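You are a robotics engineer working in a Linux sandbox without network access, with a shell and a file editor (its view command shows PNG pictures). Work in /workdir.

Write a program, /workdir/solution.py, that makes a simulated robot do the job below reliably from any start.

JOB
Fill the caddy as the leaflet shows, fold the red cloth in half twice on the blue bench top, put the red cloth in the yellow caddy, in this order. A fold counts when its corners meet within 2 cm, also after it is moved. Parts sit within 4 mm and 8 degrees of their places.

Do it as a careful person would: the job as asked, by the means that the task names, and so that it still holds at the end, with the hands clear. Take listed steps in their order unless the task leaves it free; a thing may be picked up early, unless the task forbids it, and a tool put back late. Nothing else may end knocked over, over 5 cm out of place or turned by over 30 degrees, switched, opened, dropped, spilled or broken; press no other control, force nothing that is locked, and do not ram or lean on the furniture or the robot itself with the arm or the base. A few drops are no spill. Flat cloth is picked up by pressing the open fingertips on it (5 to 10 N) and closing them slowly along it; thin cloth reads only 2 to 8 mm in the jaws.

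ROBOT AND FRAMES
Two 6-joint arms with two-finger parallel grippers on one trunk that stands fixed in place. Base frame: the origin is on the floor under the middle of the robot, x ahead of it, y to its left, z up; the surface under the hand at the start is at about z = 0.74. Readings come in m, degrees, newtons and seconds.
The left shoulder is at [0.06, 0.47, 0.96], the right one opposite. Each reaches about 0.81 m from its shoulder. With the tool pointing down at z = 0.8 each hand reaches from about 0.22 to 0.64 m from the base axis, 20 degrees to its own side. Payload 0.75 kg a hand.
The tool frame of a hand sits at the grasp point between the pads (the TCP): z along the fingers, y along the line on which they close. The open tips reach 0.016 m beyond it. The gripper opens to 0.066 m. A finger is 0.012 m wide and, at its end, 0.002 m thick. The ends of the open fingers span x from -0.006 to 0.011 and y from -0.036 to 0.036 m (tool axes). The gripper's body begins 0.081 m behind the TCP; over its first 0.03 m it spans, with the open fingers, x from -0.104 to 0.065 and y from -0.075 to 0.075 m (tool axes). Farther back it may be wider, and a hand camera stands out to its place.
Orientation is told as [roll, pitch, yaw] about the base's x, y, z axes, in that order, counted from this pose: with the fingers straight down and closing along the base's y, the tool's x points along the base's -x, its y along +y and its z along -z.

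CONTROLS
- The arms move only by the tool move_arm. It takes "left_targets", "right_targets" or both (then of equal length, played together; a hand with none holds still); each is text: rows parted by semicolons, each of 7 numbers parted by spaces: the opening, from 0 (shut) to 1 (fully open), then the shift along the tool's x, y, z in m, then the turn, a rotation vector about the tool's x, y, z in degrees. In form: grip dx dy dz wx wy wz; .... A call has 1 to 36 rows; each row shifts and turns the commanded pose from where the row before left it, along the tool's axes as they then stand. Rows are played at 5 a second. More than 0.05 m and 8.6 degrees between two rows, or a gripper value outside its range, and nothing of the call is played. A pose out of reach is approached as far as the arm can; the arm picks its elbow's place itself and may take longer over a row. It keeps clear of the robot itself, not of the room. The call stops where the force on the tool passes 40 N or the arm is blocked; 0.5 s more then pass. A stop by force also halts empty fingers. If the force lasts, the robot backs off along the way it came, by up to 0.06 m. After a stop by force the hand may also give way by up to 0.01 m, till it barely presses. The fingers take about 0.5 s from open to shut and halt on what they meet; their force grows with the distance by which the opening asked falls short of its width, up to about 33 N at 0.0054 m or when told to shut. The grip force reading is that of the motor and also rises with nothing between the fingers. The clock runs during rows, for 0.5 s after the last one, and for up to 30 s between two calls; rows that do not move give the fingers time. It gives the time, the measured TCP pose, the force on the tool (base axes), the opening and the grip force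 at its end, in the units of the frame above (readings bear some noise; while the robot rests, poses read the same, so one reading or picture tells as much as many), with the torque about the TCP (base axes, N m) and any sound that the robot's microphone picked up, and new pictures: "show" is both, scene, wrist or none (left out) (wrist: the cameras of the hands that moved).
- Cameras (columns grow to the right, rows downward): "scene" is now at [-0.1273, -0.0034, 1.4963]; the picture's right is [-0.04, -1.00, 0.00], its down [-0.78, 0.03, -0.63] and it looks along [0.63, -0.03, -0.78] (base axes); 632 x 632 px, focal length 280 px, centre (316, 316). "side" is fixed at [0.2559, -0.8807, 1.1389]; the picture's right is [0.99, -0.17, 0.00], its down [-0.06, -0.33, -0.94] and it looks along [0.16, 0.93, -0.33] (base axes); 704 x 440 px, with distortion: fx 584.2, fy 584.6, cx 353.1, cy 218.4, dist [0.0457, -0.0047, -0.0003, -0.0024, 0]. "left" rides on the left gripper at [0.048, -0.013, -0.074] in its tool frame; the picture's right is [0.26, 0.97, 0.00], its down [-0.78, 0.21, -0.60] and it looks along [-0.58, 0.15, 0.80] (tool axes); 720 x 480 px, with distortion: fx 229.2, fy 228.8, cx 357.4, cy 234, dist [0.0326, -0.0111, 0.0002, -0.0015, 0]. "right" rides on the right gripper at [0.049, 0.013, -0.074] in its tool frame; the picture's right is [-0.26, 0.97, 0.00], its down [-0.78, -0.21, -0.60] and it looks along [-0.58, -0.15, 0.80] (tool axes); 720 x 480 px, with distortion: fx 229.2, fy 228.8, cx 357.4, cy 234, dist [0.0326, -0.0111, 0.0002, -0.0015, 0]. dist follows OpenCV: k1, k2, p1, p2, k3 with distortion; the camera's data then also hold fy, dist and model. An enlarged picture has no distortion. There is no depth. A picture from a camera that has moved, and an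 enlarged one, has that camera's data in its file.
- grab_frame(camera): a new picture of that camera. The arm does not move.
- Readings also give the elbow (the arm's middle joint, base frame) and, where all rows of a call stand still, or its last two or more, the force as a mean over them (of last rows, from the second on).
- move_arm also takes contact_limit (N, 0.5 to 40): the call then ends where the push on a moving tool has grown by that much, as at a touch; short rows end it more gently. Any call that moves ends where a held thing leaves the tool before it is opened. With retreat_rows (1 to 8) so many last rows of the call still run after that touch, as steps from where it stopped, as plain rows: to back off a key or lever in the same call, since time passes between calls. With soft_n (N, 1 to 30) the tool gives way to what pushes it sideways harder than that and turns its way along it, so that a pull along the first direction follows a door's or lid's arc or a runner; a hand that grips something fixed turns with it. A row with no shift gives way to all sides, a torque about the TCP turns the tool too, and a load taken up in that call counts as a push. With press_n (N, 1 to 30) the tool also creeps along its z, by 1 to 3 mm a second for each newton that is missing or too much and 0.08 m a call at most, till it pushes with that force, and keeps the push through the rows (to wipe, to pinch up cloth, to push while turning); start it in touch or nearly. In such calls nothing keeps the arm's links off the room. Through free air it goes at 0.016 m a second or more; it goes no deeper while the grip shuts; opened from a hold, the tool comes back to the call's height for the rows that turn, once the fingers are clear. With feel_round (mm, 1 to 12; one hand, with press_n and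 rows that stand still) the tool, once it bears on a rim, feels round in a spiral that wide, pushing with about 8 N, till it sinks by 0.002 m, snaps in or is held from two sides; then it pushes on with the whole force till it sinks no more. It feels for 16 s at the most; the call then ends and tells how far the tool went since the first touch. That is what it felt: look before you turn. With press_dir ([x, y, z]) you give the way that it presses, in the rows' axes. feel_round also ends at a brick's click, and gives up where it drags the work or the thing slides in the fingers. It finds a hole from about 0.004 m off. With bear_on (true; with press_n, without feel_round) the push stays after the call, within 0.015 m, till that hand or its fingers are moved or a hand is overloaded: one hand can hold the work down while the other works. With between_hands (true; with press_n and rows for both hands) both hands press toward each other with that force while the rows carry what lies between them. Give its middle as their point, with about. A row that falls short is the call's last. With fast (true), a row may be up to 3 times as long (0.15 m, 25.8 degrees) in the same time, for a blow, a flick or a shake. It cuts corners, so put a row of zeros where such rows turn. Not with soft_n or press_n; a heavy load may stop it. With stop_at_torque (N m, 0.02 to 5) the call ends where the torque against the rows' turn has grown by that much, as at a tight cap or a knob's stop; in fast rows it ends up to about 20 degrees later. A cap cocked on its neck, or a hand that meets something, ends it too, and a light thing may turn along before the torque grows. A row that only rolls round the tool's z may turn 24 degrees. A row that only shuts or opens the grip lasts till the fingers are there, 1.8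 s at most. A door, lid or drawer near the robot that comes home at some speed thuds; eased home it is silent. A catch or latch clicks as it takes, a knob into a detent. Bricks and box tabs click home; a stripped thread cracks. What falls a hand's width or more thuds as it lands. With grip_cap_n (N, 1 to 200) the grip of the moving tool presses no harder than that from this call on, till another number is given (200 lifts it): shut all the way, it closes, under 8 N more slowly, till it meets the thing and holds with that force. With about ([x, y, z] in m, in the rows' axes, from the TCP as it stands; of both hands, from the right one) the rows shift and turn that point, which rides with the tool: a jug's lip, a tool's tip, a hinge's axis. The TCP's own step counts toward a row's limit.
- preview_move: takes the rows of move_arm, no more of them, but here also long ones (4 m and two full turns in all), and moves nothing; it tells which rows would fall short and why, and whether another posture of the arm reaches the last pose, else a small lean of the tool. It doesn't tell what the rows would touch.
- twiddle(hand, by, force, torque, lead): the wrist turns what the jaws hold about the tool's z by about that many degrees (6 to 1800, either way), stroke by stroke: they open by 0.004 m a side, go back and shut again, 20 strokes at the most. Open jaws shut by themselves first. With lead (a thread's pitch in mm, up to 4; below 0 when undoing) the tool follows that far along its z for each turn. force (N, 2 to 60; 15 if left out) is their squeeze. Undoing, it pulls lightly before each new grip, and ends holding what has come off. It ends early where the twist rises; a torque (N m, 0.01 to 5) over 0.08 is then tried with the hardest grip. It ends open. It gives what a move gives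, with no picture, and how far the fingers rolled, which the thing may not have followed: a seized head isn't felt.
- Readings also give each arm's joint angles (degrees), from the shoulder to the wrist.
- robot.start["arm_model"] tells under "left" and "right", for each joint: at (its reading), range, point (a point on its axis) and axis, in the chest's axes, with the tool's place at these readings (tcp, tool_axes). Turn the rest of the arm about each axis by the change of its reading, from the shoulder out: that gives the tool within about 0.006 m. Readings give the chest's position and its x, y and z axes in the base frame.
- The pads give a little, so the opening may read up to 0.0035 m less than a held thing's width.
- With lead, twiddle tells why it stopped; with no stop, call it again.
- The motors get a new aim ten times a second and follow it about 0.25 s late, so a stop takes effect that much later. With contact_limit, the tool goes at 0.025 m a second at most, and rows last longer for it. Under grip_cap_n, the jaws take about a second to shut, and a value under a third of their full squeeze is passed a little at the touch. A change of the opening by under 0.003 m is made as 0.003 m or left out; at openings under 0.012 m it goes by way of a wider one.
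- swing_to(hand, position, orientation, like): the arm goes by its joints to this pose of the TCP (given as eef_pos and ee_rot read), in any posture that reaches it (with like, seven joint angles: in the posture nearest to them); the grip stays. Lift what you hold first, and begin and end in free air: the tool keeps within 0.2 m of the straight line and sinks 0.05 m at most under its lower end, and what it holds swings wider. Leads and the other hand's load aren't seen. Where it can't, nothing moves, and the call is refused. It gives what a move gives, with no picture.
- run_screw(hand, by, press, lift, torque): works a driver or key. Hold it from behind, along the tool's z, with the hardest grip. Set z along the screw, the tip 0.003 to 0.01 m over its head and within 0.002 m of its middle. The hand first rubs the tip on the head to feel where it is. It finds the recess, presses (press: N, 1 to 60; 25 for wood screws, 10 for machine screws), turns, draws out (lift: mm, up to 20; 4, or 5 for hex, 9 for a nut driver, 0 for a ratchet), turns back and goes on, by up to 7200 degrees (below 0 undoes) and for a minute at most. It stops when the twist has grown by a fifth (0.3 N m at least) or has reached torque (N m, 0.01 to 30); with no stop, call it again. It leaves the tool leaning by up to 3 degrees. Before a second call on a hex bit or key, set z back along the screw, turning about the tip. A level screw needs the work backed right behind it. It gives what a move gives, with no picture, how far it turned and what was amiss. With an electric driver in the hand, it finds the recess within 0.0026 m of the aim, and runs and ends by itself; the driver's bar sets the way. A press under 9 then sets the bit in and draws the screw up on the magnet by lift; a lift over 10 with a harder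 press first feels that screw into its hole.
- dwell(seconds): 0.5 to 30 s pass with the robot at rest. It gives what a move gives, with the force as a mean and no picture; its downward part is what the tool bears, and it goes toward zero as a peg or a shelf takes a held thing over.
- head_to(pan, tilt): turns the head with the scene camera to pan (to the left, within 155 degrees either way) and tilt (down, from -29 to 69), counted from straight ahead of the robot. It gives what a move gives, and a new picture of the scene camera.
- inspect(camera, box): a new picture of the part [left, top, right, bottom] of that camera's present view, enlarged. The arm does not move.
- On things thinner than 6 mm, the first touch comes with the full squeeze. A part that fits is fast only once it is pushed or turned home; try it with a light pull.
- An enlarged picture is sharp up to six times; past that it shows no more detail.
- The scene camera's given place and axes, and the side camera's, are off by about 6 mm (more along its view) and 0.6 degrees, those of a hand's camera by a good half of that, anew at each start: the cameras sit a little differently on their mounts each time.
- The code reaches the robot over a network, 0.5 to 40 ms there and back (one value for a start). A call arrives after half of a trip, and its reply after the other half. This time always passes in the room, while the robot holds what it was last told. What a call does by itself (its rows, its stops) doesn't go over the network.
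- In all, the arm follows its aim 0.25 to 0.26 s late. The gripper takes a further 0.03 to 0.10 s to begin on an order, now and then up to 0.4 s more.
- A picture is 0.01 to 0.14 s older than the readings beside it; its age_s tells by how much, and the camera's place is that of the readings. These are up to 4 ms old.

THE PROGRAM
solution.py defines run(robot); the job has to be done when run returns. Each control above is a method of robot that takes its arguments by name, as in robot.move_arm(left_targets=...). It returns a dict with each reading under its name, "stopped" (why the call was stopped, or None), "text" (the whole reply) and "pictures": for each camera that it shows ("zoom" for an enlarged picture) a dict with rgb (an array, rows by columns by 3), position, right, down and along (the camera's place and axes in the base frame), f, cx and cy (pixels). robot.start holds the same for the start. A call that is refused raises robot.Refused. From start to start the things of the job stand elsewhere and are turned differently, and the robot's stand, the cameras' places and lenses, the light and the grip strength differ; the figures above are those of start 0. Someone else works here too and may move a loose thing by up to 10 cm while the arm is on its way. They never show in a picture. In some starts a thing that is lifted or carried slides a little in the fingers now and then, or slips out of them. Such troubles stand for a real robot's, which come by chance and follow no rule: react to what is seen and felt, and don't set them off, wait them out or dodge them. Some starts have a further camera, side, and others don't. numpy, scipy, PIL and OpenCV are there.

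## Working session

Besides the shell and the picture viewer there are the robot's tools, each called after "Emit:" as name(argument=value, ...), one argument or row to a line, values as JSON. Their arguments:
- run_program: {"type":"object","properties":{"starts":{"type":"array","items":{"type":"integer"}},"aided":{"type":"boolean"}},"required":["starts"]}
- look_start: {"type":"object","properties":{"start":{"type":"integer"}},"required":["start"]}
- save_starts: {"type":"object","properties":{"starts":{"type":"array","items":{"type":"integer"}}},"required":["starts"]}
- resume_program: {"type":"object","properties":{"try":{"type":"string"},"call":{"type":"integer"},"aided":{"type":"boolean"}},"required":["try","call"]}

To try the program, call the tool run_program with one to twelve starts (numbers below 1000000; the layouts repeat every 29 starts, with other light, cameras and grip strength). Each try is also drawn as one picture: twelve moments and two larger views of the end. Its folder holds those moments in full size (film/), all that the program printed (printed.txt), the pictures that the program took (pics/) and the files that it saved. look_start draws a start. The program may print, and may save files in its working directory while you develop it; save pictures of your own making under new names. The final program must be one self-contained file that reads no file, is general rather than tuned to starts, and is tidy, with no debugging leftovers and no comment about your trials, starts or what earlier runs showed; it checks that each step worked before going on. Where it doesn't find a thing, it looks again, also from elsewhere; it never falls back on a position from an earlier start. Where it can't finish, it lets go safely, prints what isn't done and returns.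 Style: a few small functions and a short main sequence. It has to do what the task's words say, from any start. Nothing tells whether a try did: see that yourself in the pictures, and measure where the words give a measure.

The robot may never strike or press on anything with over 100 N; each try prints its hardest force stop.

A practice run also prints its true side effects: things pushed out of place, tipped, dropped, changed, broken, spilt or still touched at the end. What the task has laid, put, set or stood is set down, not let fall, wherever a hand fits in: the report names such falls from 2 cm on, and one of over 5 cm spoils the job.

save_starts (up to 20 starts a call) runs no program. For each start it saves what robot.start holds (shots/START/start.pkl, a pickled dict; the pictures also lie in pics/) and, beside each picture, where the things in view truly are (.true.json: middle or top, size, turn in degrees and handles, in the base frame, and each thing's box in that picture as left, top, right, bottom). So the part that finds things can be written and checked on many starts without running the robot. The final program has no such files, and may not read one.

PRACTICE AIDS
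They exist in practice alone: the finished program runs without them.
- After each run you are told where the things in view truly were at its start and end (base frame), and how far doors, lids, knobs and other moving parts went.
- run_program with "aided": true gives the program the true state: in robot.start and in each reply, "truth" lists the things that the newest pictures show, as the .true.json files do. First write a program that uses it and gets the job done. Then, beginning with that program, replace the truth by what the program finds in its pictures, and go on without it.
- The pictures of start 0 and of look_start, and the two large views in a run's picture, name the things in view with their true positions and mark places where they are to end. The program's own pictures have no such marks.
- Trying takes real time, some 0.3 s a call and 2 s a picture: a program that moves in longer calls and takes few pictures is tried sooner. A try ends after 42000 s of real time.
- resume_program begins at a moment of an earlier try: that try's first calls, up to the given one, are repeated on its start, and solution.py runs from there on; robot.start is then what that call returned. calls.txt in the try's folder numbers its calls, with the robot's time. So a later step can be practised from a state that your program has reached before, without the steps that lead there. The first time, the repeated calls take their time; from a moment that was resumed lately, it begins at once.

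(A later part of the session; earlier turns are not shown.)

Emit:
run_program(
  starts=[252,289,299,302,304,305,306,311,312,313],
  aided=true,
)

```text
start 252: the program ran to its end; ended at 354 s after 277 calls; force stops 0; side effects: tap cloth is still touched; picture: runs/155_start252/film.png
truly, at the start (base frame, m): red capped bottle middle [0.25, -0.37, 0.782], turned -162.0 degrees; green capped bottle middle [0.357, -0.086, 0.782], turned -113.0 degrees; blue capped bottle middle [0.317, -0.362, 0.782], turned -67.0 degrees; purple capped bottle middle [0.346, -0.226, 0.782], turned -123.0 degrees; small spirit bottle middle [0.342, -0.148, 0.785], turned -35.0 degrees; thermometer case middle [0.61, -0.069, 0.807], turned -84.0 degrees; black labelling marker middle [0.606, -0.021, 0.807], turned -84.0 degrees; red cloth middle [0.397, 0.171, 0.741], its own corners [[0.242, 0.369, 0.741], [0.245, -0.014, 0.742], [0.543, -0.021, 0.741], [0.541, 0.361, 0.741]], 100% lying open; blue bench top top [0.56, 0.055, 0.74], turned -90.0 degrees; yellow caddy top [0.567, -0.257, 0.745], turned 178.0 degrees; yellow caddy middle [0.539, -0.256, 0.757], turned 178.0 degrees; pen stand middle [0.608, -0.045, 0.755], turned -84.0 degrees
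truly, at the end (base frame, m): red capped bottle middle [0.25, -0.37, 0.782], turned -162.0 degrees; green capped bottle middle [0.357, -0.087, 0.782], turned -106.0 degrees; blue capped bottle middle [0.317, -0.362, 0.782], turned -67.0 degrees; purple capped bottle middle [0.346, -0.226, 0.782], turned -123.0 degrees; small spirit bottle middle [0.342, -0.148, 0.785], turned -35.0 degrees; thermometer case middle [0.61, -0.069, 0.807], turned -84.0 degrees; black labelling marker middle [0.606, -0.021, 0.807], turned -84.0 degrees; red cloth middle [0.386, 0.172, 0.742], its own corners [[0.258, 0.373, 0.741], [0.252, -0.01, 0.742], [0.509, -0.021, 0.741], [0.508, 0.36, 0.741]], 91% lying open; blue bench top top [0.56, 0.055, 0.74], turned -90.0 degrees; yellow caddy top [0.567, -0.257, 0.745], turned 178.0 degrees; pen stand middle [0.608, -0.045, 0.755], turned -84.0 degrees; yellow caddy middle [0.539, -0.256, 0.757], turned 178.0 degrees; leaflet middle [0.761, 0.218, 0.873], turned -90.0 degrees

start 289: the program ran to its end; ended at 343 s after 271 calls; force stops 0; side effects: tap cloth is still touched; picture: runs/155_start289/film.png
truly, at the start (base frame, m): red capped bottle middle [0.336, -0.406, 0.782], turned -97.0 degrees; green capped bottle middle [0.446, -0.541, 0.782], turned -136.0 degrees; blue capped bottle middle [0.352, -0.308, 0.782], turned -153.0 degrees; purple capped bottle middle [0.453, -0.121, 0.782], turned -34.0 degrees; small spirit bottle middle [0.337, -0.247, 0.785], turned 89.0 degrees; thermometer case middle [0.589, -0.17, 0.807], turned -99.0 degrees; black labelling marker middle [0.596, -0.122, 0.807], turned -99.0 degrees; red cloth middle [0.419, 0.154, 0.741], its own corners [[0.247, 0.337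, 0.741], [0.284, -0.044, 0.742], [0.582, -0.024, 0.741], [0.545, 0.356, 0.741]], 100% lying open; blue bench top top [0.56, 0.005, 0.74], turned -90.0 degrees; yellow caddy top [0.593, -0.339, 0.745], turned -178.0 degrees; pen stand middle [0.593, -0.146, 0.755], turned -99.0 degrees; yellow caddy middle [0.565, -0.34, 0.757], turned -178.0 degrees; leaflet middle [0.758, 0.078, 0.873], turned -88.0 degrees
truly, at the end (base frame, m): red capped bottle middle [0.336, -0.406, 0.782], turned -97.0 degrees; green capped bottle middle [0.446, -0.541, 0.782], turned -136.0 degrees; blue capped bottle middle [0.352, -0.308, 0.782], turned -153.0 degrees; purple capped bottle middle [0.453, -0.121, 0.782], turned -34.0 degrees; small spirit bottle middle [0.337, -0.247, 0.785], turned 89.0 degrees; thermometer case middle [0.589, -0.17, 0.807], turned -99.0 degrees; black labelling marker middle [0.596, -0.122, 0.807], turned -99.0 degrees; red cloth middle [0.413, 0.113, 0.742], its own corners [[0.292, 0.32, 0.741], [0.271, -0.063, 0.742], [0.527, -0.087, 0.741], [0.546, 0.294, 0.741]], 92% lying open; blue bench top top [0.56, 0.005, 0.74], turned -90.0 degrees; yellow caddy top [0.593, -0.339, 0.745], turned -178.0 degrees; pen stand middle [0.593, -0.146, 0.755], turned -99.0 degrees; yellow caddy middle [0.565, -0.34, 0.757], turned -178.0 degrees; leaflet middle [0.758, 0.078, 0.873], turned -88.0 degrees

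start 299: the program ran to its end; ended at 209 s after 173 calls; force stops 0; side effects: tap cloth is still touched; picture: runs/155_start299/film.png
truly, at the start (base frame, m): red capped bottle middle [0.308, -0.341, 0.782], turned 22.0 degrees; green capped bottle middle [0.327, -0.115, 0.782], turned 60.0 degrees; blue capped bottle middle [0.295, -0.469, 0.782], turned -121.0 degrees; purple capped bottle middle [0.396, -0.117, 0.782], turned -16.0 degrees; small spirit bottle middle [0.231, -0.137, 0.785], turned 102.0 degrees; thermometer case middle [0.635, -0.163, 0.807], turned -106.0 degrees; black labelling marker middle [0.648, -0.117, 0.807], turned -106.0 degrees; red cloth middle [0.41, 0.104, 0.741], its own corners [[0.246, 0.295, 0.741], [0.266, -0.088, 0.742], [0.565, -0.081, 0.741], [0.545, 0.301, 0.741]], 100% lying open; blue bench top top [0.56, 0.005, 0.74], turned -90.0 degrees; yellow caddy top [0.524, -0.359, 0.745], turned 179.0 degrees; yellow caddy middle [0.496, -0.358, 0.757], turned 179.0 degrees; pen stand middle [0.642, -0.14, 0.755], turned -106.0 degrees; leaflet middle [0.767, 0.151, 0.873], turned -87.0 degrees
truly, at the end (base frame, m): red capped bottle middle [0.308, -0.341, 0.782], turned 22.0 degrees; green capped bottle middle [0.326, -0.131, 0.782], turned 61.0 degrees; blue capped bottle middle [0.295, -0.469, 0.782], turned -121.0 degrees; purple capped bottle middle [0.413, -0.136, 0.782], turned -15.0 degrees; small spirit bottle middle [0.231, -0.137, 0.785], turned 102.0 degrees; thermometer case middle [0.635, -0.163, 0.807], turned -106.0 degrees; black labelling marker middle [0.648, -0.117, 0.807], turned -106.0 degrees; red cloth middle [0.388, 0.099, 0.742], its own corners [[0.26,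 0.302, 0.741], [0.252, -0.081, 0.742], [0.508, -0.096, 0.741], [0.516, 0.285, 0.741]], 91% lying open; blue bench top top [0.56, 0.005, 0.74], turned -90.0 degrees; yellow caddy top [0.524, -0.359, 0.745], turned 179.0 degrees; pen stand middle [0.642, -0.14, 0.755], turned -106.0 degrees; yellow caddy middle [0.496, -0.358, 0.757], turned 179.0 degrees; leaflet middle [0.767, 0.151, 0.873], turned -87.0 degrees

start 302: the program ran to its end; ended at 340 s after 267 calls; force stops 0; side effects: tap cloth is still touched; picture: runs/155_start302/film.png
truly, at the start (base frame, m): red capped bottle middle [0.269, -0.446, 0.782], turned -63.0 degrees; green capped bottle middle [0.274, -0.356, 0.782], turned -107.0 degrees; blue capped bottle middle [0.263, -0.554, 0.782], turned -49.0 degrees; purple capped bottle middle [0.42, -0.227, 0.782], turned 9.0 degrees; small spirit bottle middle [0.35, -0.222, 0.785], turned 122.0 degrees; thermometer case middle [0.643, -0.229, 0.807], turned -94.0 degrees; black labelling marker middle [0.646, -0.181, 0.807], turned -94.0 degrees; red cloth middle [0.415, 0.072, 0.741], its own corners [[0.259, 0.269, 0.741], [0.263, -0.113, 0.742], [0.562, -0.119, 0.741], [0.558, 0.263, 0.741]], 100% lying open; blue bench top top [0.56, -0.095, 0.74], turned -90.0 degrees; yellow caddy top [0.467, -0.477, 0.745], turned 75.0 degrees; yellow caddy middle [0.474, -0.45, 0.757], turned 75.0 degrees; leaflet middle [0.682, 0.089, 0.873], turned -89.0 degrees; pen stand middle [0.645, -0.205, 0.755], turned -94.0 degrees
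truly, at the end (base frame, m): red capped bottle middle [0.269, -0.446, 0.782], turned -63.0 degrees; green capped bottle middle [0.274, -0.356, 0.782], turned -107.0 degrees; blue capped bottle middle [0.263, -0.554, 0.782], turned -49.0 degrees; purple capped bottle middle [0.42, -0.227, 0.782], turned 9.0 degrees; small spirit bottle middle [0.35, -0.222, 0.785], turned 122.0 degrees; thermometer case middle [0.643, -0.229, 0.807], turned -94.0 degrees; black labelling marker middle [0.646, -0.181, 0.807], turned -94.0 degrees; red cloth middle [0.397, 0.058, 0.743], its own corners [[0.358, 0.293, 0.741], [0.212, -0.061, 0.742], [0.442, -0.168, 0.741], [0.565, 0.192, 0.741]], 87% lying open; blue bench top top [0.56, -0.095, 0.74], turned -90.0 degrees; yellow caddy top [0.467, -0.477, 0.745], turned 75.0 degrees; leaflet middle [0.682, 0.089, 0.873], turned -89.0 degrees; pen stand middle [0.645, -0.205, 0.755], turned -94.0 degrees; yellow caddy middle [0.474, -0.45, 0.757], turned 75.0 degrees; sample bottle middle [0.848, 0.38, 0.807], turned -80.0 degrees

start 304: the program ran to its end; ended at 244 s after 198 calls; force stops 0; side effects: tap cloth is still touched; picture: runs/155_start304/film.png
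truly, at the start (base frame, m): red capped bottle middle [0.285, -0.339, 0.782], turned -99.0 degrees; green capped bottle middle [0.22, -0.378, 0.782], turned 176.0 degrees; blue capped bottle middle [0.285, -0.238, 0.782], turned -159.0 degrees; purple capped bottle middle [0.408, -0.484, 0.782], turned 85.0 degrees; small spirit bottle middle [0.252, -0.16, 0.785], turned 67.0 degrees; thermometer case middle [0.606, -0.09, 0.807], turned -92.0 degrees; black labelling marker middle [0.608, -0.042, 0.807], turned -92.0 degrees; red cloth middle [0.387, 0.146, 0.741], its own corners [[0.242, 0.352, 0.741], [0.225, -0.031, 0.742], [0.523, -0.053, 0.741], [0.54, 0.328, 0.741]], 100% lying open; blue bench top top [0.56, 0.005, 0.74], turned -90.0 degrees; yellow caddy top [0.455, -0.272, 0.745], turned -90.0 degrees; yellow caddy middle [0.455, -0.3, 0.757], turned -90.0 degrees; pen stand middle [0.607, -0.066, 0.755], turned -92.0 degrees
truly, at the end (base frame, m): red capped bottle middle [0.285, -0.339, 0.782], turned -99.0 degrees; green capped bottle middle [0.22, -0.378, 0.782], turned 176.0 degrees; blue capped bottle middle [0.285, -0.238, 0.782], turned -159.0 degrees; purple capped bottle middle [0.408, -0.484, 0.782], turned 85.0 degrees; small spirit bottle middle [0.252, -0.16, 0.785], turned 67.0 degrees; thermometer case middle [0.606, -0.09, 0.807], turned -92.0 degrees; black labelling marker middle [0.608, -0.042, 0.807], turned -92.0 degrees; red cloth middle [0.394, 0.168, 0.743], its own corners [[0.286, 0.376, 0.741], [0.249, -0.004, 0.742], [0.507, -0.029, 0.741], [0.522, 0.349, 0.741]], 88% lying open; blue bench top top [0.56, 0.005, 0.74], turned -90.0 degrees; yellow caddy top [0.455, -0.272, 0.745], turned -90.0 degrees; pen stand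 middle [0.607, -0.066, 0.755], turned -92.0 degrees; yellow caddy middle [0.455, -0.3, 0.757], turned -90.0 degrees; leaflet middle [0.76, 0.035, 0.873], turned -87.0 degrees

start 305: the program ran to its end; ended at 230 s after 175 calls; force stops 0; side effects: tap cloth is still touched; picture: runs/155_start305/film.png
truly, at the start (base frame, m): red capped bottle middle [0.269, -0.39, 0.782], turned 78.0 degrees; green capped bottle middle [0.504, -0.156, 0.782], turned 27.0 degrees; blue capped bottle middle [0.258, -0.124, 0.782], turned -127.0 degrees; purple capped bottle middle [0.266, -0.27, 0.782], turned -100.0 degrees; small spirit bottle middle [0.333, -0.142, 0.785], turned -177.0 degrees; thermometer case middle [0.601, -0.099, 0.807], turned -97.0 degrees; black labelling marker middle [0.606, -0.051, 0.807], turned -97.0 degrees; red cloth middle [0.405, 0.165, 0.741], its own corners [[0.226, 0.342, 0.741], [0.277, -0.037, 0.742], [0.574, -0.007, 0.741], [0.524, 0.372, 0.741]], 100% lying open; blue bench top top [0.56, 0.005, 0.74], turned -90.0 degrees; yellow caddy top [0.47, -0.416, 0.745], turned 52.0 degrees; yellow caddy middle [0.487, -0.394, 0.757], turned 52.0 degrees; pen stand middle [0.603, -0.075, 0.755], turned -97.0 degrees
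truly, at the end (base frame, m): red capped bottle middle [0.269, -0.39, 0.782], turned 78.0 degrees; green capped bottle middle [0.504, -0.156, 0.782], turned 27.0 degrees; blue capped bottle middle [0.258, -0.124, 0.782], turned -127.0 degrees; purple capped bottle middle [0.266, -0.27, 0.782], turned -100.0 degrees; small spirit bottle middle [0.333, -0.142, 0.785], turned -177.0 degrees; thermometer case middle [0.601, -0.099, 0.807], turned -97.0 degrees; black labelling marker middle [0.606, -0.051, 0.807], turned -97.0 degrees; red cloth middle [0.416, 0.152, 0.742], its own corners [[0.264, 0.337, 0.741], [0.306, -0.044, 0.742], [0.559, -0.027, 0.741], [0.518, 0.351, 0.741]], 92% lying open; blue bench top top [0.56, 0.005, 0.74], turned -90.0 degrees; yellow caddy top [0.47, -0.416, 0.745], turned 52.0 degrees; pen stand middle [0.603, -0.075, 0.755], turned -97.0 degrees; yellow caddy middle [0.487, -0.394, 0.757], turned 52.0 degrees; leaflet middle [0.772, 0.074, 0.873], turned -85.0 degrees

start 306: the program ran to its end; ended at 380 s after 310 calls; force stops 0; side effects: tap cloth is still touched; picture: runs/155_start306/film.png
truly, at the start (base frame, m): red capped bottle middle [0.245, -0.377, 0.782], turned -179.0 degrees; green capped bottle middle [0.29, -0.186, 0.782], turned -55.0 degrees; blue capped bottle middle [0.268, -0.467, 0.782], turned 67.0 degrees; purple capped bottle middle [0.285, -0.256, 0.782], turned -70.0 degrees; small spirit bottle middle [0.296, -0.33, 0.785], turned 51.0 degrees; thermometer case middle [0.594, -0.124, 0.807], turned -88.0 degrees; black labelling marker middle [0.593, -0.076, 0.807], turned -88.0 degrees; red cloth middle [0.383, 0.118, 0.741], its own corners [[0.239, 0.324,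 0.741], [0.221, -0.058, 0.742], [0.518, -0.081, 0.741], [0.537, 0.3, 0.741]], 100% lying open; blue bench top top [0.56, 0.005, 0.74], turned -90.0 degrees; yellow caddy top [0.521, -0.32, 0.745], turned -121.0 degrees; yellow caddy middle [0.507, -0.344, 0.757], turned -121.0 degrees; pen stand middle [0.593, -0.1, 0.755], turned -88.0 degrees
truly, at the end (base frame, m): red capped bottle middle [0.245, -0.377, 0.782], turned -179.0 degrees; green capped bottle middle [0.29, -0.186, 0.782], turned -55.0 degrees; blue capped bottle middle [0.268, -0.467, 0.782], turned 67.0 degrees; purple capped bottle middle [0.285, -0.256, 0.782], turned -70.0 degrees; small spirit bottle middle [0.296, -0.33, 0.785], turned 51.0 degrees; thermometer case middle [0.594, -0.124, 0.807], turned -88.0 degrees; black labelling marker middle [0.593, -0.076, 0.807], turned -88.0 degrees; red cloth middle [0.416, 0.11, 0.742], its own corners [[0.298, 0.319, 0.741], [0.27, -0.063, 0.742], [0.525, -0.09, 0.741], [0.552, 0.288, 0.741]], 92% lying open; blue bench top top [0.56, 0.005, 0.74], turned -90.0 degrees; yellow caddy top [0.521, -0.32, 0.745], turned -121.0 degrees; pen stand middle [0.593, -0.1, 0.755], turned -88.0 degrees; yellow caddy middle [0.507, -0.344, 0.757], turned -121.0 degrees; leaflet middle [0.765, 0.106, 0.873], turned -94.0 degrees

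start 311: the program ran to its end; ended at 237 s after 188 calls; force stops 0; side effects: tap cloth is still touched; picture: runs/155_start311/film.png
truly, at the start (base frame, m): red capped bottle middle [0.276, -0.443, 0.782], turned 178.0 degrees; green capped bottle middle [0.284, -0.244, 0.782], turned 101.0 degrees; blue capped bottle middle [0.326, -0.587, 0.782], turned 141.0 degrees; purple capped bottle middle [0.334, -0.172, 0.782], turned 89.0 degrees; small spirit bottle middle [0.439, -0.173, 0.785], turned -179.0 degrees; thermometer case middle [0.614, -0.236, 0.807], turned -87.0 degrees; black labelling marker middle [0.612, -0.188, 0.807], turned -87.0 degrees; red cloth middle [0.377, 0.079, 0.741], its own corners [[0.209, 0.266, 0.741], [0.237, -0.115, 0.742], [0.536, -0.102, 0.741], [0.508, 0.278, 0.741]], 100% lying open; blue bench top top [0.56, -0.045, 0.74], turned -90.0 degrees; yellow caddy top [0.447, -0.434, 0.745], turned 91.0 degrees; yellow caddy middle [0.447, -0.406, 0.757], turned 91.0 degrees; pen stand middle [0.613, -0.212, 0.755], turned -87.0 degrees
truly, at the end (base frame, m): red capped bottle middle [0.276, -0.443, 0.782], turned 178.0 degrees; green capped bottle middle [0.284, -0.244, 0.782], turned 101.0 degrees; blue capped bottle middle [0.326, -0.587, 0.782], turned 141.0 degrees; purple capped bottle middle [0.334, -0.172, 0.782], turned 89.0 degrees; small spirit bottle middle [0.439, -0.173, 0.785], turned -179.0 degrees; thermometer case middle [0.614, -0.236, 0.807], turned -87.0 degrees; black labelling marker middle [0.612, -0.188, 0.807], turned -87.0 degrees; red cloth middle [0.402, 0.074, 0.742], its own corners [[0.294, 0.287, 0.741], [0.251, -0.094, 0.742], [0.501, -0.131, 0.741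], [0.546, 0.248, 0.741]], 90% lying open; blue bench top top [0.56, -0.045, 0.74], turned -90.0 degrees; yellow caddy top [0.447, -0.434, 0.745], turned 91.0 degrees; pen stand middle [0.613, -0.212, 0.755], turned -87.0 degrees; yellow caddy middle [0.447, -0.406, 0.757], turned 91.0 degrees; leaflet middle [0.719, 0.143, 0.873], turned -103.0 degrees

start 312: the program ran to its end; ended at 87 s after 72 calls; force stops 1, the hardest at 48 N; side effects: tap cloth is still touched; picture: runs/155_start312/film.png
truly, at the start (base frame, m): red capped bottle middle [0.297, -0.306, 0.782], turned -107.0 degrees; green capped bottle middle [0.274, -0.135, 0.782], turned -90.0 degrees; blue capped bottle middle [0.319, -0.209, 0.782], turned -173.0 degrees; purple capped bottle middle [0.34, -0.522, 0.782], turned 178.0 degrees; small spirit bottle middle [0.29, -0.4, 0.785], turned 161.0 degrees; thermometer case middle [0.663, -0.127, 0.807], turned -81.0 degrees; black labelling marker middle [0.655, -0.08, 0.807], turned -81.0 degrees; red cloth middle [0.388, 0.114, 0.741], its own corners [[0.209, 0.29, 0.741], [0.261, -0.089, 0.742], [0.558, -0.057, 0.741], [0.506, 0.321, 0.741]], 100% lying open; blue bench top top [0.56, 0.005, 0.74], turned -90.0 degrees; yellow caddy top [0.554, -0.321, 0.745], turned 172.0 degrees; yellow caddy middle [0.526, -0.317, 0.757], turned 172.0 degrees; pen stand middle [0.659, -0.104, 0.755], turned -81.0 degrees; leaflet middle [0.727, 0.201, 0.873], turned -99.0 degrees
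truly, at the end (base frame, m): red capped bottle middle [0.297, -0.306, 0.782], turned -107.0 degrees; green capped bottle middle [0.274, -0.135, 0.782], turned -90.0 degrees; blue capped bottle middle [0.319, -0.209, 0.782], turned -173.0 degrees; purple capped bottle middle [0.34, -0.522, 0.782], turned 178.0 degrees; small spirit bottle middle [0.29, -0.4, 0.785], turned 161.0 degrees; thermometer case middle [0.663, -0.127, 0.807], turned -81.0 degrees; black labelling marker middle [0.655, -0.08, 0.807], turned -81.0 degrees; red cloth middle [0.413, 0.122, 0.742], its own corners [[0.24, 0.29, 0.741], [0.316, -0.085, 0.742], [0.572, -0.044, 0.741], [0.499, 0.331, 0.741]], 93% lying open; blue bench top top [0.56, 0.005, 0.74], turned -90.0 degrees; yellow caddy top [0.554, -0.321, 0.745], turned 172.0 degrees; pen stand middle [0.659, -0.104, 0.755], turned -81.0 degrees; yellow caddy middle [0.526, -0.317, 0.757], turned 172.0 degrees; leaflet middle [0.727, 0.201, 0.873], turned -99.0 degrees

start 313: the program ran to its end; ended at 219 s after 180 calls; force stops 1, the hardest at 48 N; side effects: tap cloth is still touched; picture: runs/155_start313/film.png
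truly, at the start (base frame, m): red capped bottle middle [0.268, -0.536, 0.782], turned 158.0 degrees; green capped bottle middle [0.476, -0.12, 0.782], turned 154.0 degrees; blue capped bottle middle [0.276, -0.342, 0.782], turned -62.0 degrees; purple capped bottle middle [0.237, -0.421, 0.782], turned -87.0 degrees; small spirit bottle middle [0.385, -0.136, 0.785], turned 146.0 degrees; thermometer case middle [0.615, -0.082, 0.807], turned -71.0 degrees; black labelling marker middle [0.599, -0.037, 0.807], turned -71.0 degrees; red cloth middle [0.385, 0.134, 0.741], its own corners [[0.227, 0.329, 0.741], [0.236, -0.053, 0.742], [0.534, -0.055, 0.741], [0.526, 0.327, 0.741]], 100% lying open; blue bench top top [0.56, 0.005, 0.74], turned -90.0 degrees; yellow caddy top [0.453, -0.36, 0.745], turned 12.0 degrees; yellow caddy middle [0.48, -0.354, 0.757], turned 12.0 degrees; pen stand middle [0.607, -0.06, 0.755], turned -71.0 degrees; leaflet middle [0.773, 0.085, 0.873], turned -90.0 degrees
truly, at the end (base frame, m): red capped bottle middle [0.268, -0.536, 0.782], turned 158.0 degrees; green capped bottle middle [0.476, -0.12, 0.782], turned 154.0 degrees; blue capped bottle middle [0.276, -0.342, 0.782], turned -62.0 degrees; purple capped bottle middle [0.237, -0.421, 0.782], turned -87.0 degrees; small spirit bottle middle [0.385, -0.136, 0.785], turned 146.0 degrees; thermometer case middle [0.615, -0.082, 0.807], turned -71.0 degrees; black labelling marker middle [0.599, -0.037, 0.807], turned -71.0 degrees; red cloth middle [0.391, 0.132, 0.743], its own corners [[0.264, 0.334, 0.741], [0.255, -0.047, 0.742], [0.511, -0.062, 0.741], [0.514, 0.319, 0.741]], 90% lying open; blue bench top top [0.56, 0.005, 0.74], turned -90.0 degrees; yellow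 caddy top [0.453, -0.36, 0.745], turned 12.0 degrees; pen stand middle [0.607, -0.06, 0.755], turned -71.0 degrees; yellow caddy middle [0.48, -0.354, 0.757], turned 12.0 degrees; leaflet middle [0.773, 0.085, 0.873], turned -90.0 degrees
```

```bash
cd /workdir && grep -E "^(Q |kinks|R |drawn)" runs/155_*/log.txt | cut -c1-230
```

```text
runs/155_start252/log.txt:Q | t6 18 [18, 31] =32 g21 | t6 5 [22, 18] =1 g24
runs/155_start252/log.txt:drawn [15, 20]
runs/155_start252/log.txt:kinks 744
runs/155_start252/log.txt:R un [10, 6] [10, 7] 0.75
runs/155_start252/log.txt:R i0 [14, 15] [13, 7] 0.749
runs/155_start252/log.txt:R i1 [24, 47] [25, 27] 0.758
runs/155_start252/log.txt:Q | t6 -2 [18, 19] =-2 g18 | t6 0 [-1, -1] =0 g0
runs/155_start252/log.txt:drawn [23, 0]
runs/155_start252/log.txt:kinks 582
runs/155_start252/log.txt:R un [7, 3] [9, 1] 0.746
runs/155_start252/log.txt:R i0 [10, 1] [11, 3] 0.747
runs/155_start252/log.txt:R i1 [29, 33] [9, 6] 0.746
runs/155_start252/log.txt:Q | t6 -5 [20, 22] =-2 g21 | t6 1 [20, 19] =0 g24
runs/155_start252/log.txt:drawn [24, 18]
runs/155_start252/log.txt:kinks 0
runs/155_start289/log.txt:Q | t6 49 [25, 17] =41 g23 | t6 2 [18, 23] =7 g20
runs/155_start289/log.txt:drawn [20, 18]
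runs/155_start289/log.txt:kinks 1050
runs/155_start289/log.txt:R un [6, 9] [6, 9] 0.75
runs/155_start289/log.txt:R i0 [4, 9] [4, 9] 0.747
runs/155_start289/log.txt:R i1 [1, 26] [3, 26] 0.757
runs/155_start289/log.txt:Q | t6 11 [24, 18] =5 g20 | t6 8 [19, 17] =6 g23
runs/155_start289/log.txt:drawn [31, 19]
runs/155_start289/log.txt:kinks 1443
runs/155_start289/log.txt:R un [5, 41] [6, 42] 0.759
runs/155_start289/log.txt:R i0 [9, 8] [10, 6] 0.751
runs/155_start289/log.txt:R i1 [10, 6] [10, 7] 0.75
runs/155_start289/log.txt:Q | t6 4 [20, 19] =4 g20 | t6 7 [18, 18] =7 g20
runs/155_start289/log.txt:drawn [24, 21]
runs/155_start289/log.txt:kinks 0
runs/155_start299/log.txt:Q | t6 -17 [16, 25] =-7 g21 | t6 -6 [20, 21] =-6 g21
runs/155_start299/log.txt:drawn [15, 24]
runs/155_start299/log.txt:kinks 0
runs/155_start299/log.txt:R un [9, 7] [8, 5] 0.748
runs/155_start299/log.txt:R i0 [11, 5] [8, 3] 0.747
runs/155_start299/log.txt:R i1 [7, 33] [3, 30] 0.759
runs/155_start299/log.txt:Q | t6 -14 [18, 22] =-10 g18 | t6 -5 [21, 17] =-9 g24
runs/155_start299/log.txt:drawn [20, 25]
runs/155_start299/log.txt:kinks 0
runs/155_start302/log.txt:Q | t6 24 [17, 29] =36 g19 | t6 2 [20, 23] =6 g21
runs/155_start302/log.txt:drawn [16, 17]
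runs/155_start302/log.txt:kinks 1336
runs/155_start302/log.txt:R un [7, 7] [7, 7] 0.749
runs/155_start302/log.txt:R i0 [9, 9] [10, 9] 0.747
runs/155_start302/log.txt:R i1 [6, 35] [5, 19] 0.755
runs/155_start302/log.txt:Q | t6 3 [26, 21] =-2 g21 | t6 9 [20, 16] =4 g22
runs/155_start302/log.txt:drawn [33, 21]
runs/155_start302/log.txt:kinks 825
runs/155_start302/log.txt:R un [17, 17] [16, 5] 0.752
runs/155_start302/log.txt:R i0 [29, 39] [30, 6] 0.755
runs/155_start302/log.txt:R i1 [9, 68] [10, 24] 0.757
runs/155_start302/log.txt:Q | t6 3 [35, 21] =-11 g22 | t6 28 [16, 25] =37 g22
runs/155_start302/log.txt:drawn [44, 24]
runs/155_start302/log.txt:kinks 265
runs/155_start304/log.txt:Q | t6 39 [34, 25] =31 g22 | t6 14 [21, 18] =11 g22
runs/155_start304/log.txt:drawn [32, 18]
runs/155_start304/log.txt:kinks 420
runs/155_start304/log.txt:R un [17, 20] [19, 20] 0.756
runs/155_start304/log.txt:R i0 [39, 2] [39, 4] 0.76
runs/155_start304/log.txt:R i1 [42, 34] [44, 3] 0.759
runs/155_start304/log.txt:Q | t6 9 [27, 26] =7 g19 | t6 6 [17, 21] =11 g22
runs/155_start304/log.txt:drawn [32, 15]
runs/155_start304/log.txt:kinks 15
runs/155_start305/log.txt:Q | t6 -36 [30, 29] =-37 g24 | t14 -13 [17, 21] =-10 g20
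runs/155_start305/log.txt:drawn [30, 17]
runs/155_start305/log.txt:kinks 0
runs/155_start305/log.txt:R un [11, 6] [11, 6] 0.748
runs/155_start305/log.txt:R i0 [8, 10] [7, 9] 0.751
runs/155_start305/log.txt:R i1 [14, 36] [6, 34] 0.76
runs/155_start305/log.txt:Q | t6 -13 [21, 18] =-16 g24 | t6 -10 [24, 20] =-14 g24
runs/155_start305/log.txt:drawn [26, 21]
runs/155_start305/log.txt:kinks 0
runs/155_start306/log.txt:Q | t6 25 [15, 25] =36 g23 | t6 -2 [20, 20] =-1 g20
runs/155_start306/log.txt:drawn [17, 15]
runs/155_start306/log.txt:kinks 645
runs/155_start306/log.txt:R un [20, 6] [21, 6] 0.756
runs/155_start306/log.txt:R i0 [4, 7] [6, 5] 0.745
runs/155_start306/log.txt:R i1 [10, 39] [1, 31] 0.759
runs/155_start306/log.txt:Q | t6 10 [22, 16] =4 g20 | t6 0 [18, 20] =2 g23
runs/155_start306/log.txt:drawn [29, 18]
runs/155_start306/log.txt:kinks 1138
runs/155_start306/log.txt:R un [5, 5] [6, 5] 0.746
runs/155_start306/log.txt:R i0 [8, 4] [8, 5] 0.746
runs/155_start306/log.txt:R i1 [6, 36] [4, 29] 0.759
runs/155_start306/log.txt:Q | t6 11 [23, 14] =2 g20 | t6 -2 [17, 22] =3 g23
runs/155_start306/log.txt:drawn [29, 17]
runs/155_start306/log.txt:kinks 0
runs/155_start311/log.txt:Q | t6 -16 [11, 29] =2 g20 | t6 4 [20, 20] =3 g23
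runs/155_start311/log.txt:drawn [9, 14]
runs/155_start311/log.txt:kinks 0
runs/155_start311/log.txt:R un [6, 3] [2, 4] 0.746
runs/155_start311/log.txt:R i0 [0, 7] [0, 7] 0.748
runs/155_start311/log.txt:R i1 [0, 35] [0, 35] 0.76
runs/155_start311/log.txt:Q | t6 2 [20, 22] =5 g21 | t6 6 [19, 19] =6 g23
runs/155_start311/log.txt:drawn [19, 22]
runs/155_start311/log.txt:kinks 0
runs/155_start312/log.txt:Q | t6 18 [16, 26] =27 g19 | t6 -6 [18, 21] =-2 g22
runs/155_start312/log.txt:drawn [17, 11]
runs/155_start312/log.txt:kinks 598
runs/155_start313/log.txt:Q | t6 -23 [29, 18] =-34 g22 | t6 -1 [18, 21] =2 g22
runs/155_start313/log.txt:drawn [25, 14]
runs/155_start313/log.txt:kinks 459
runs/155_start313/log.txt:R un [4, 6] [5, 5] 0.747
runs/155_start313/log.txt:R i0 [8, 19] [3, 7] 0.746
runs/155_start313/log.txt:R i1 [25, 51] [10, 34] 0.76
```

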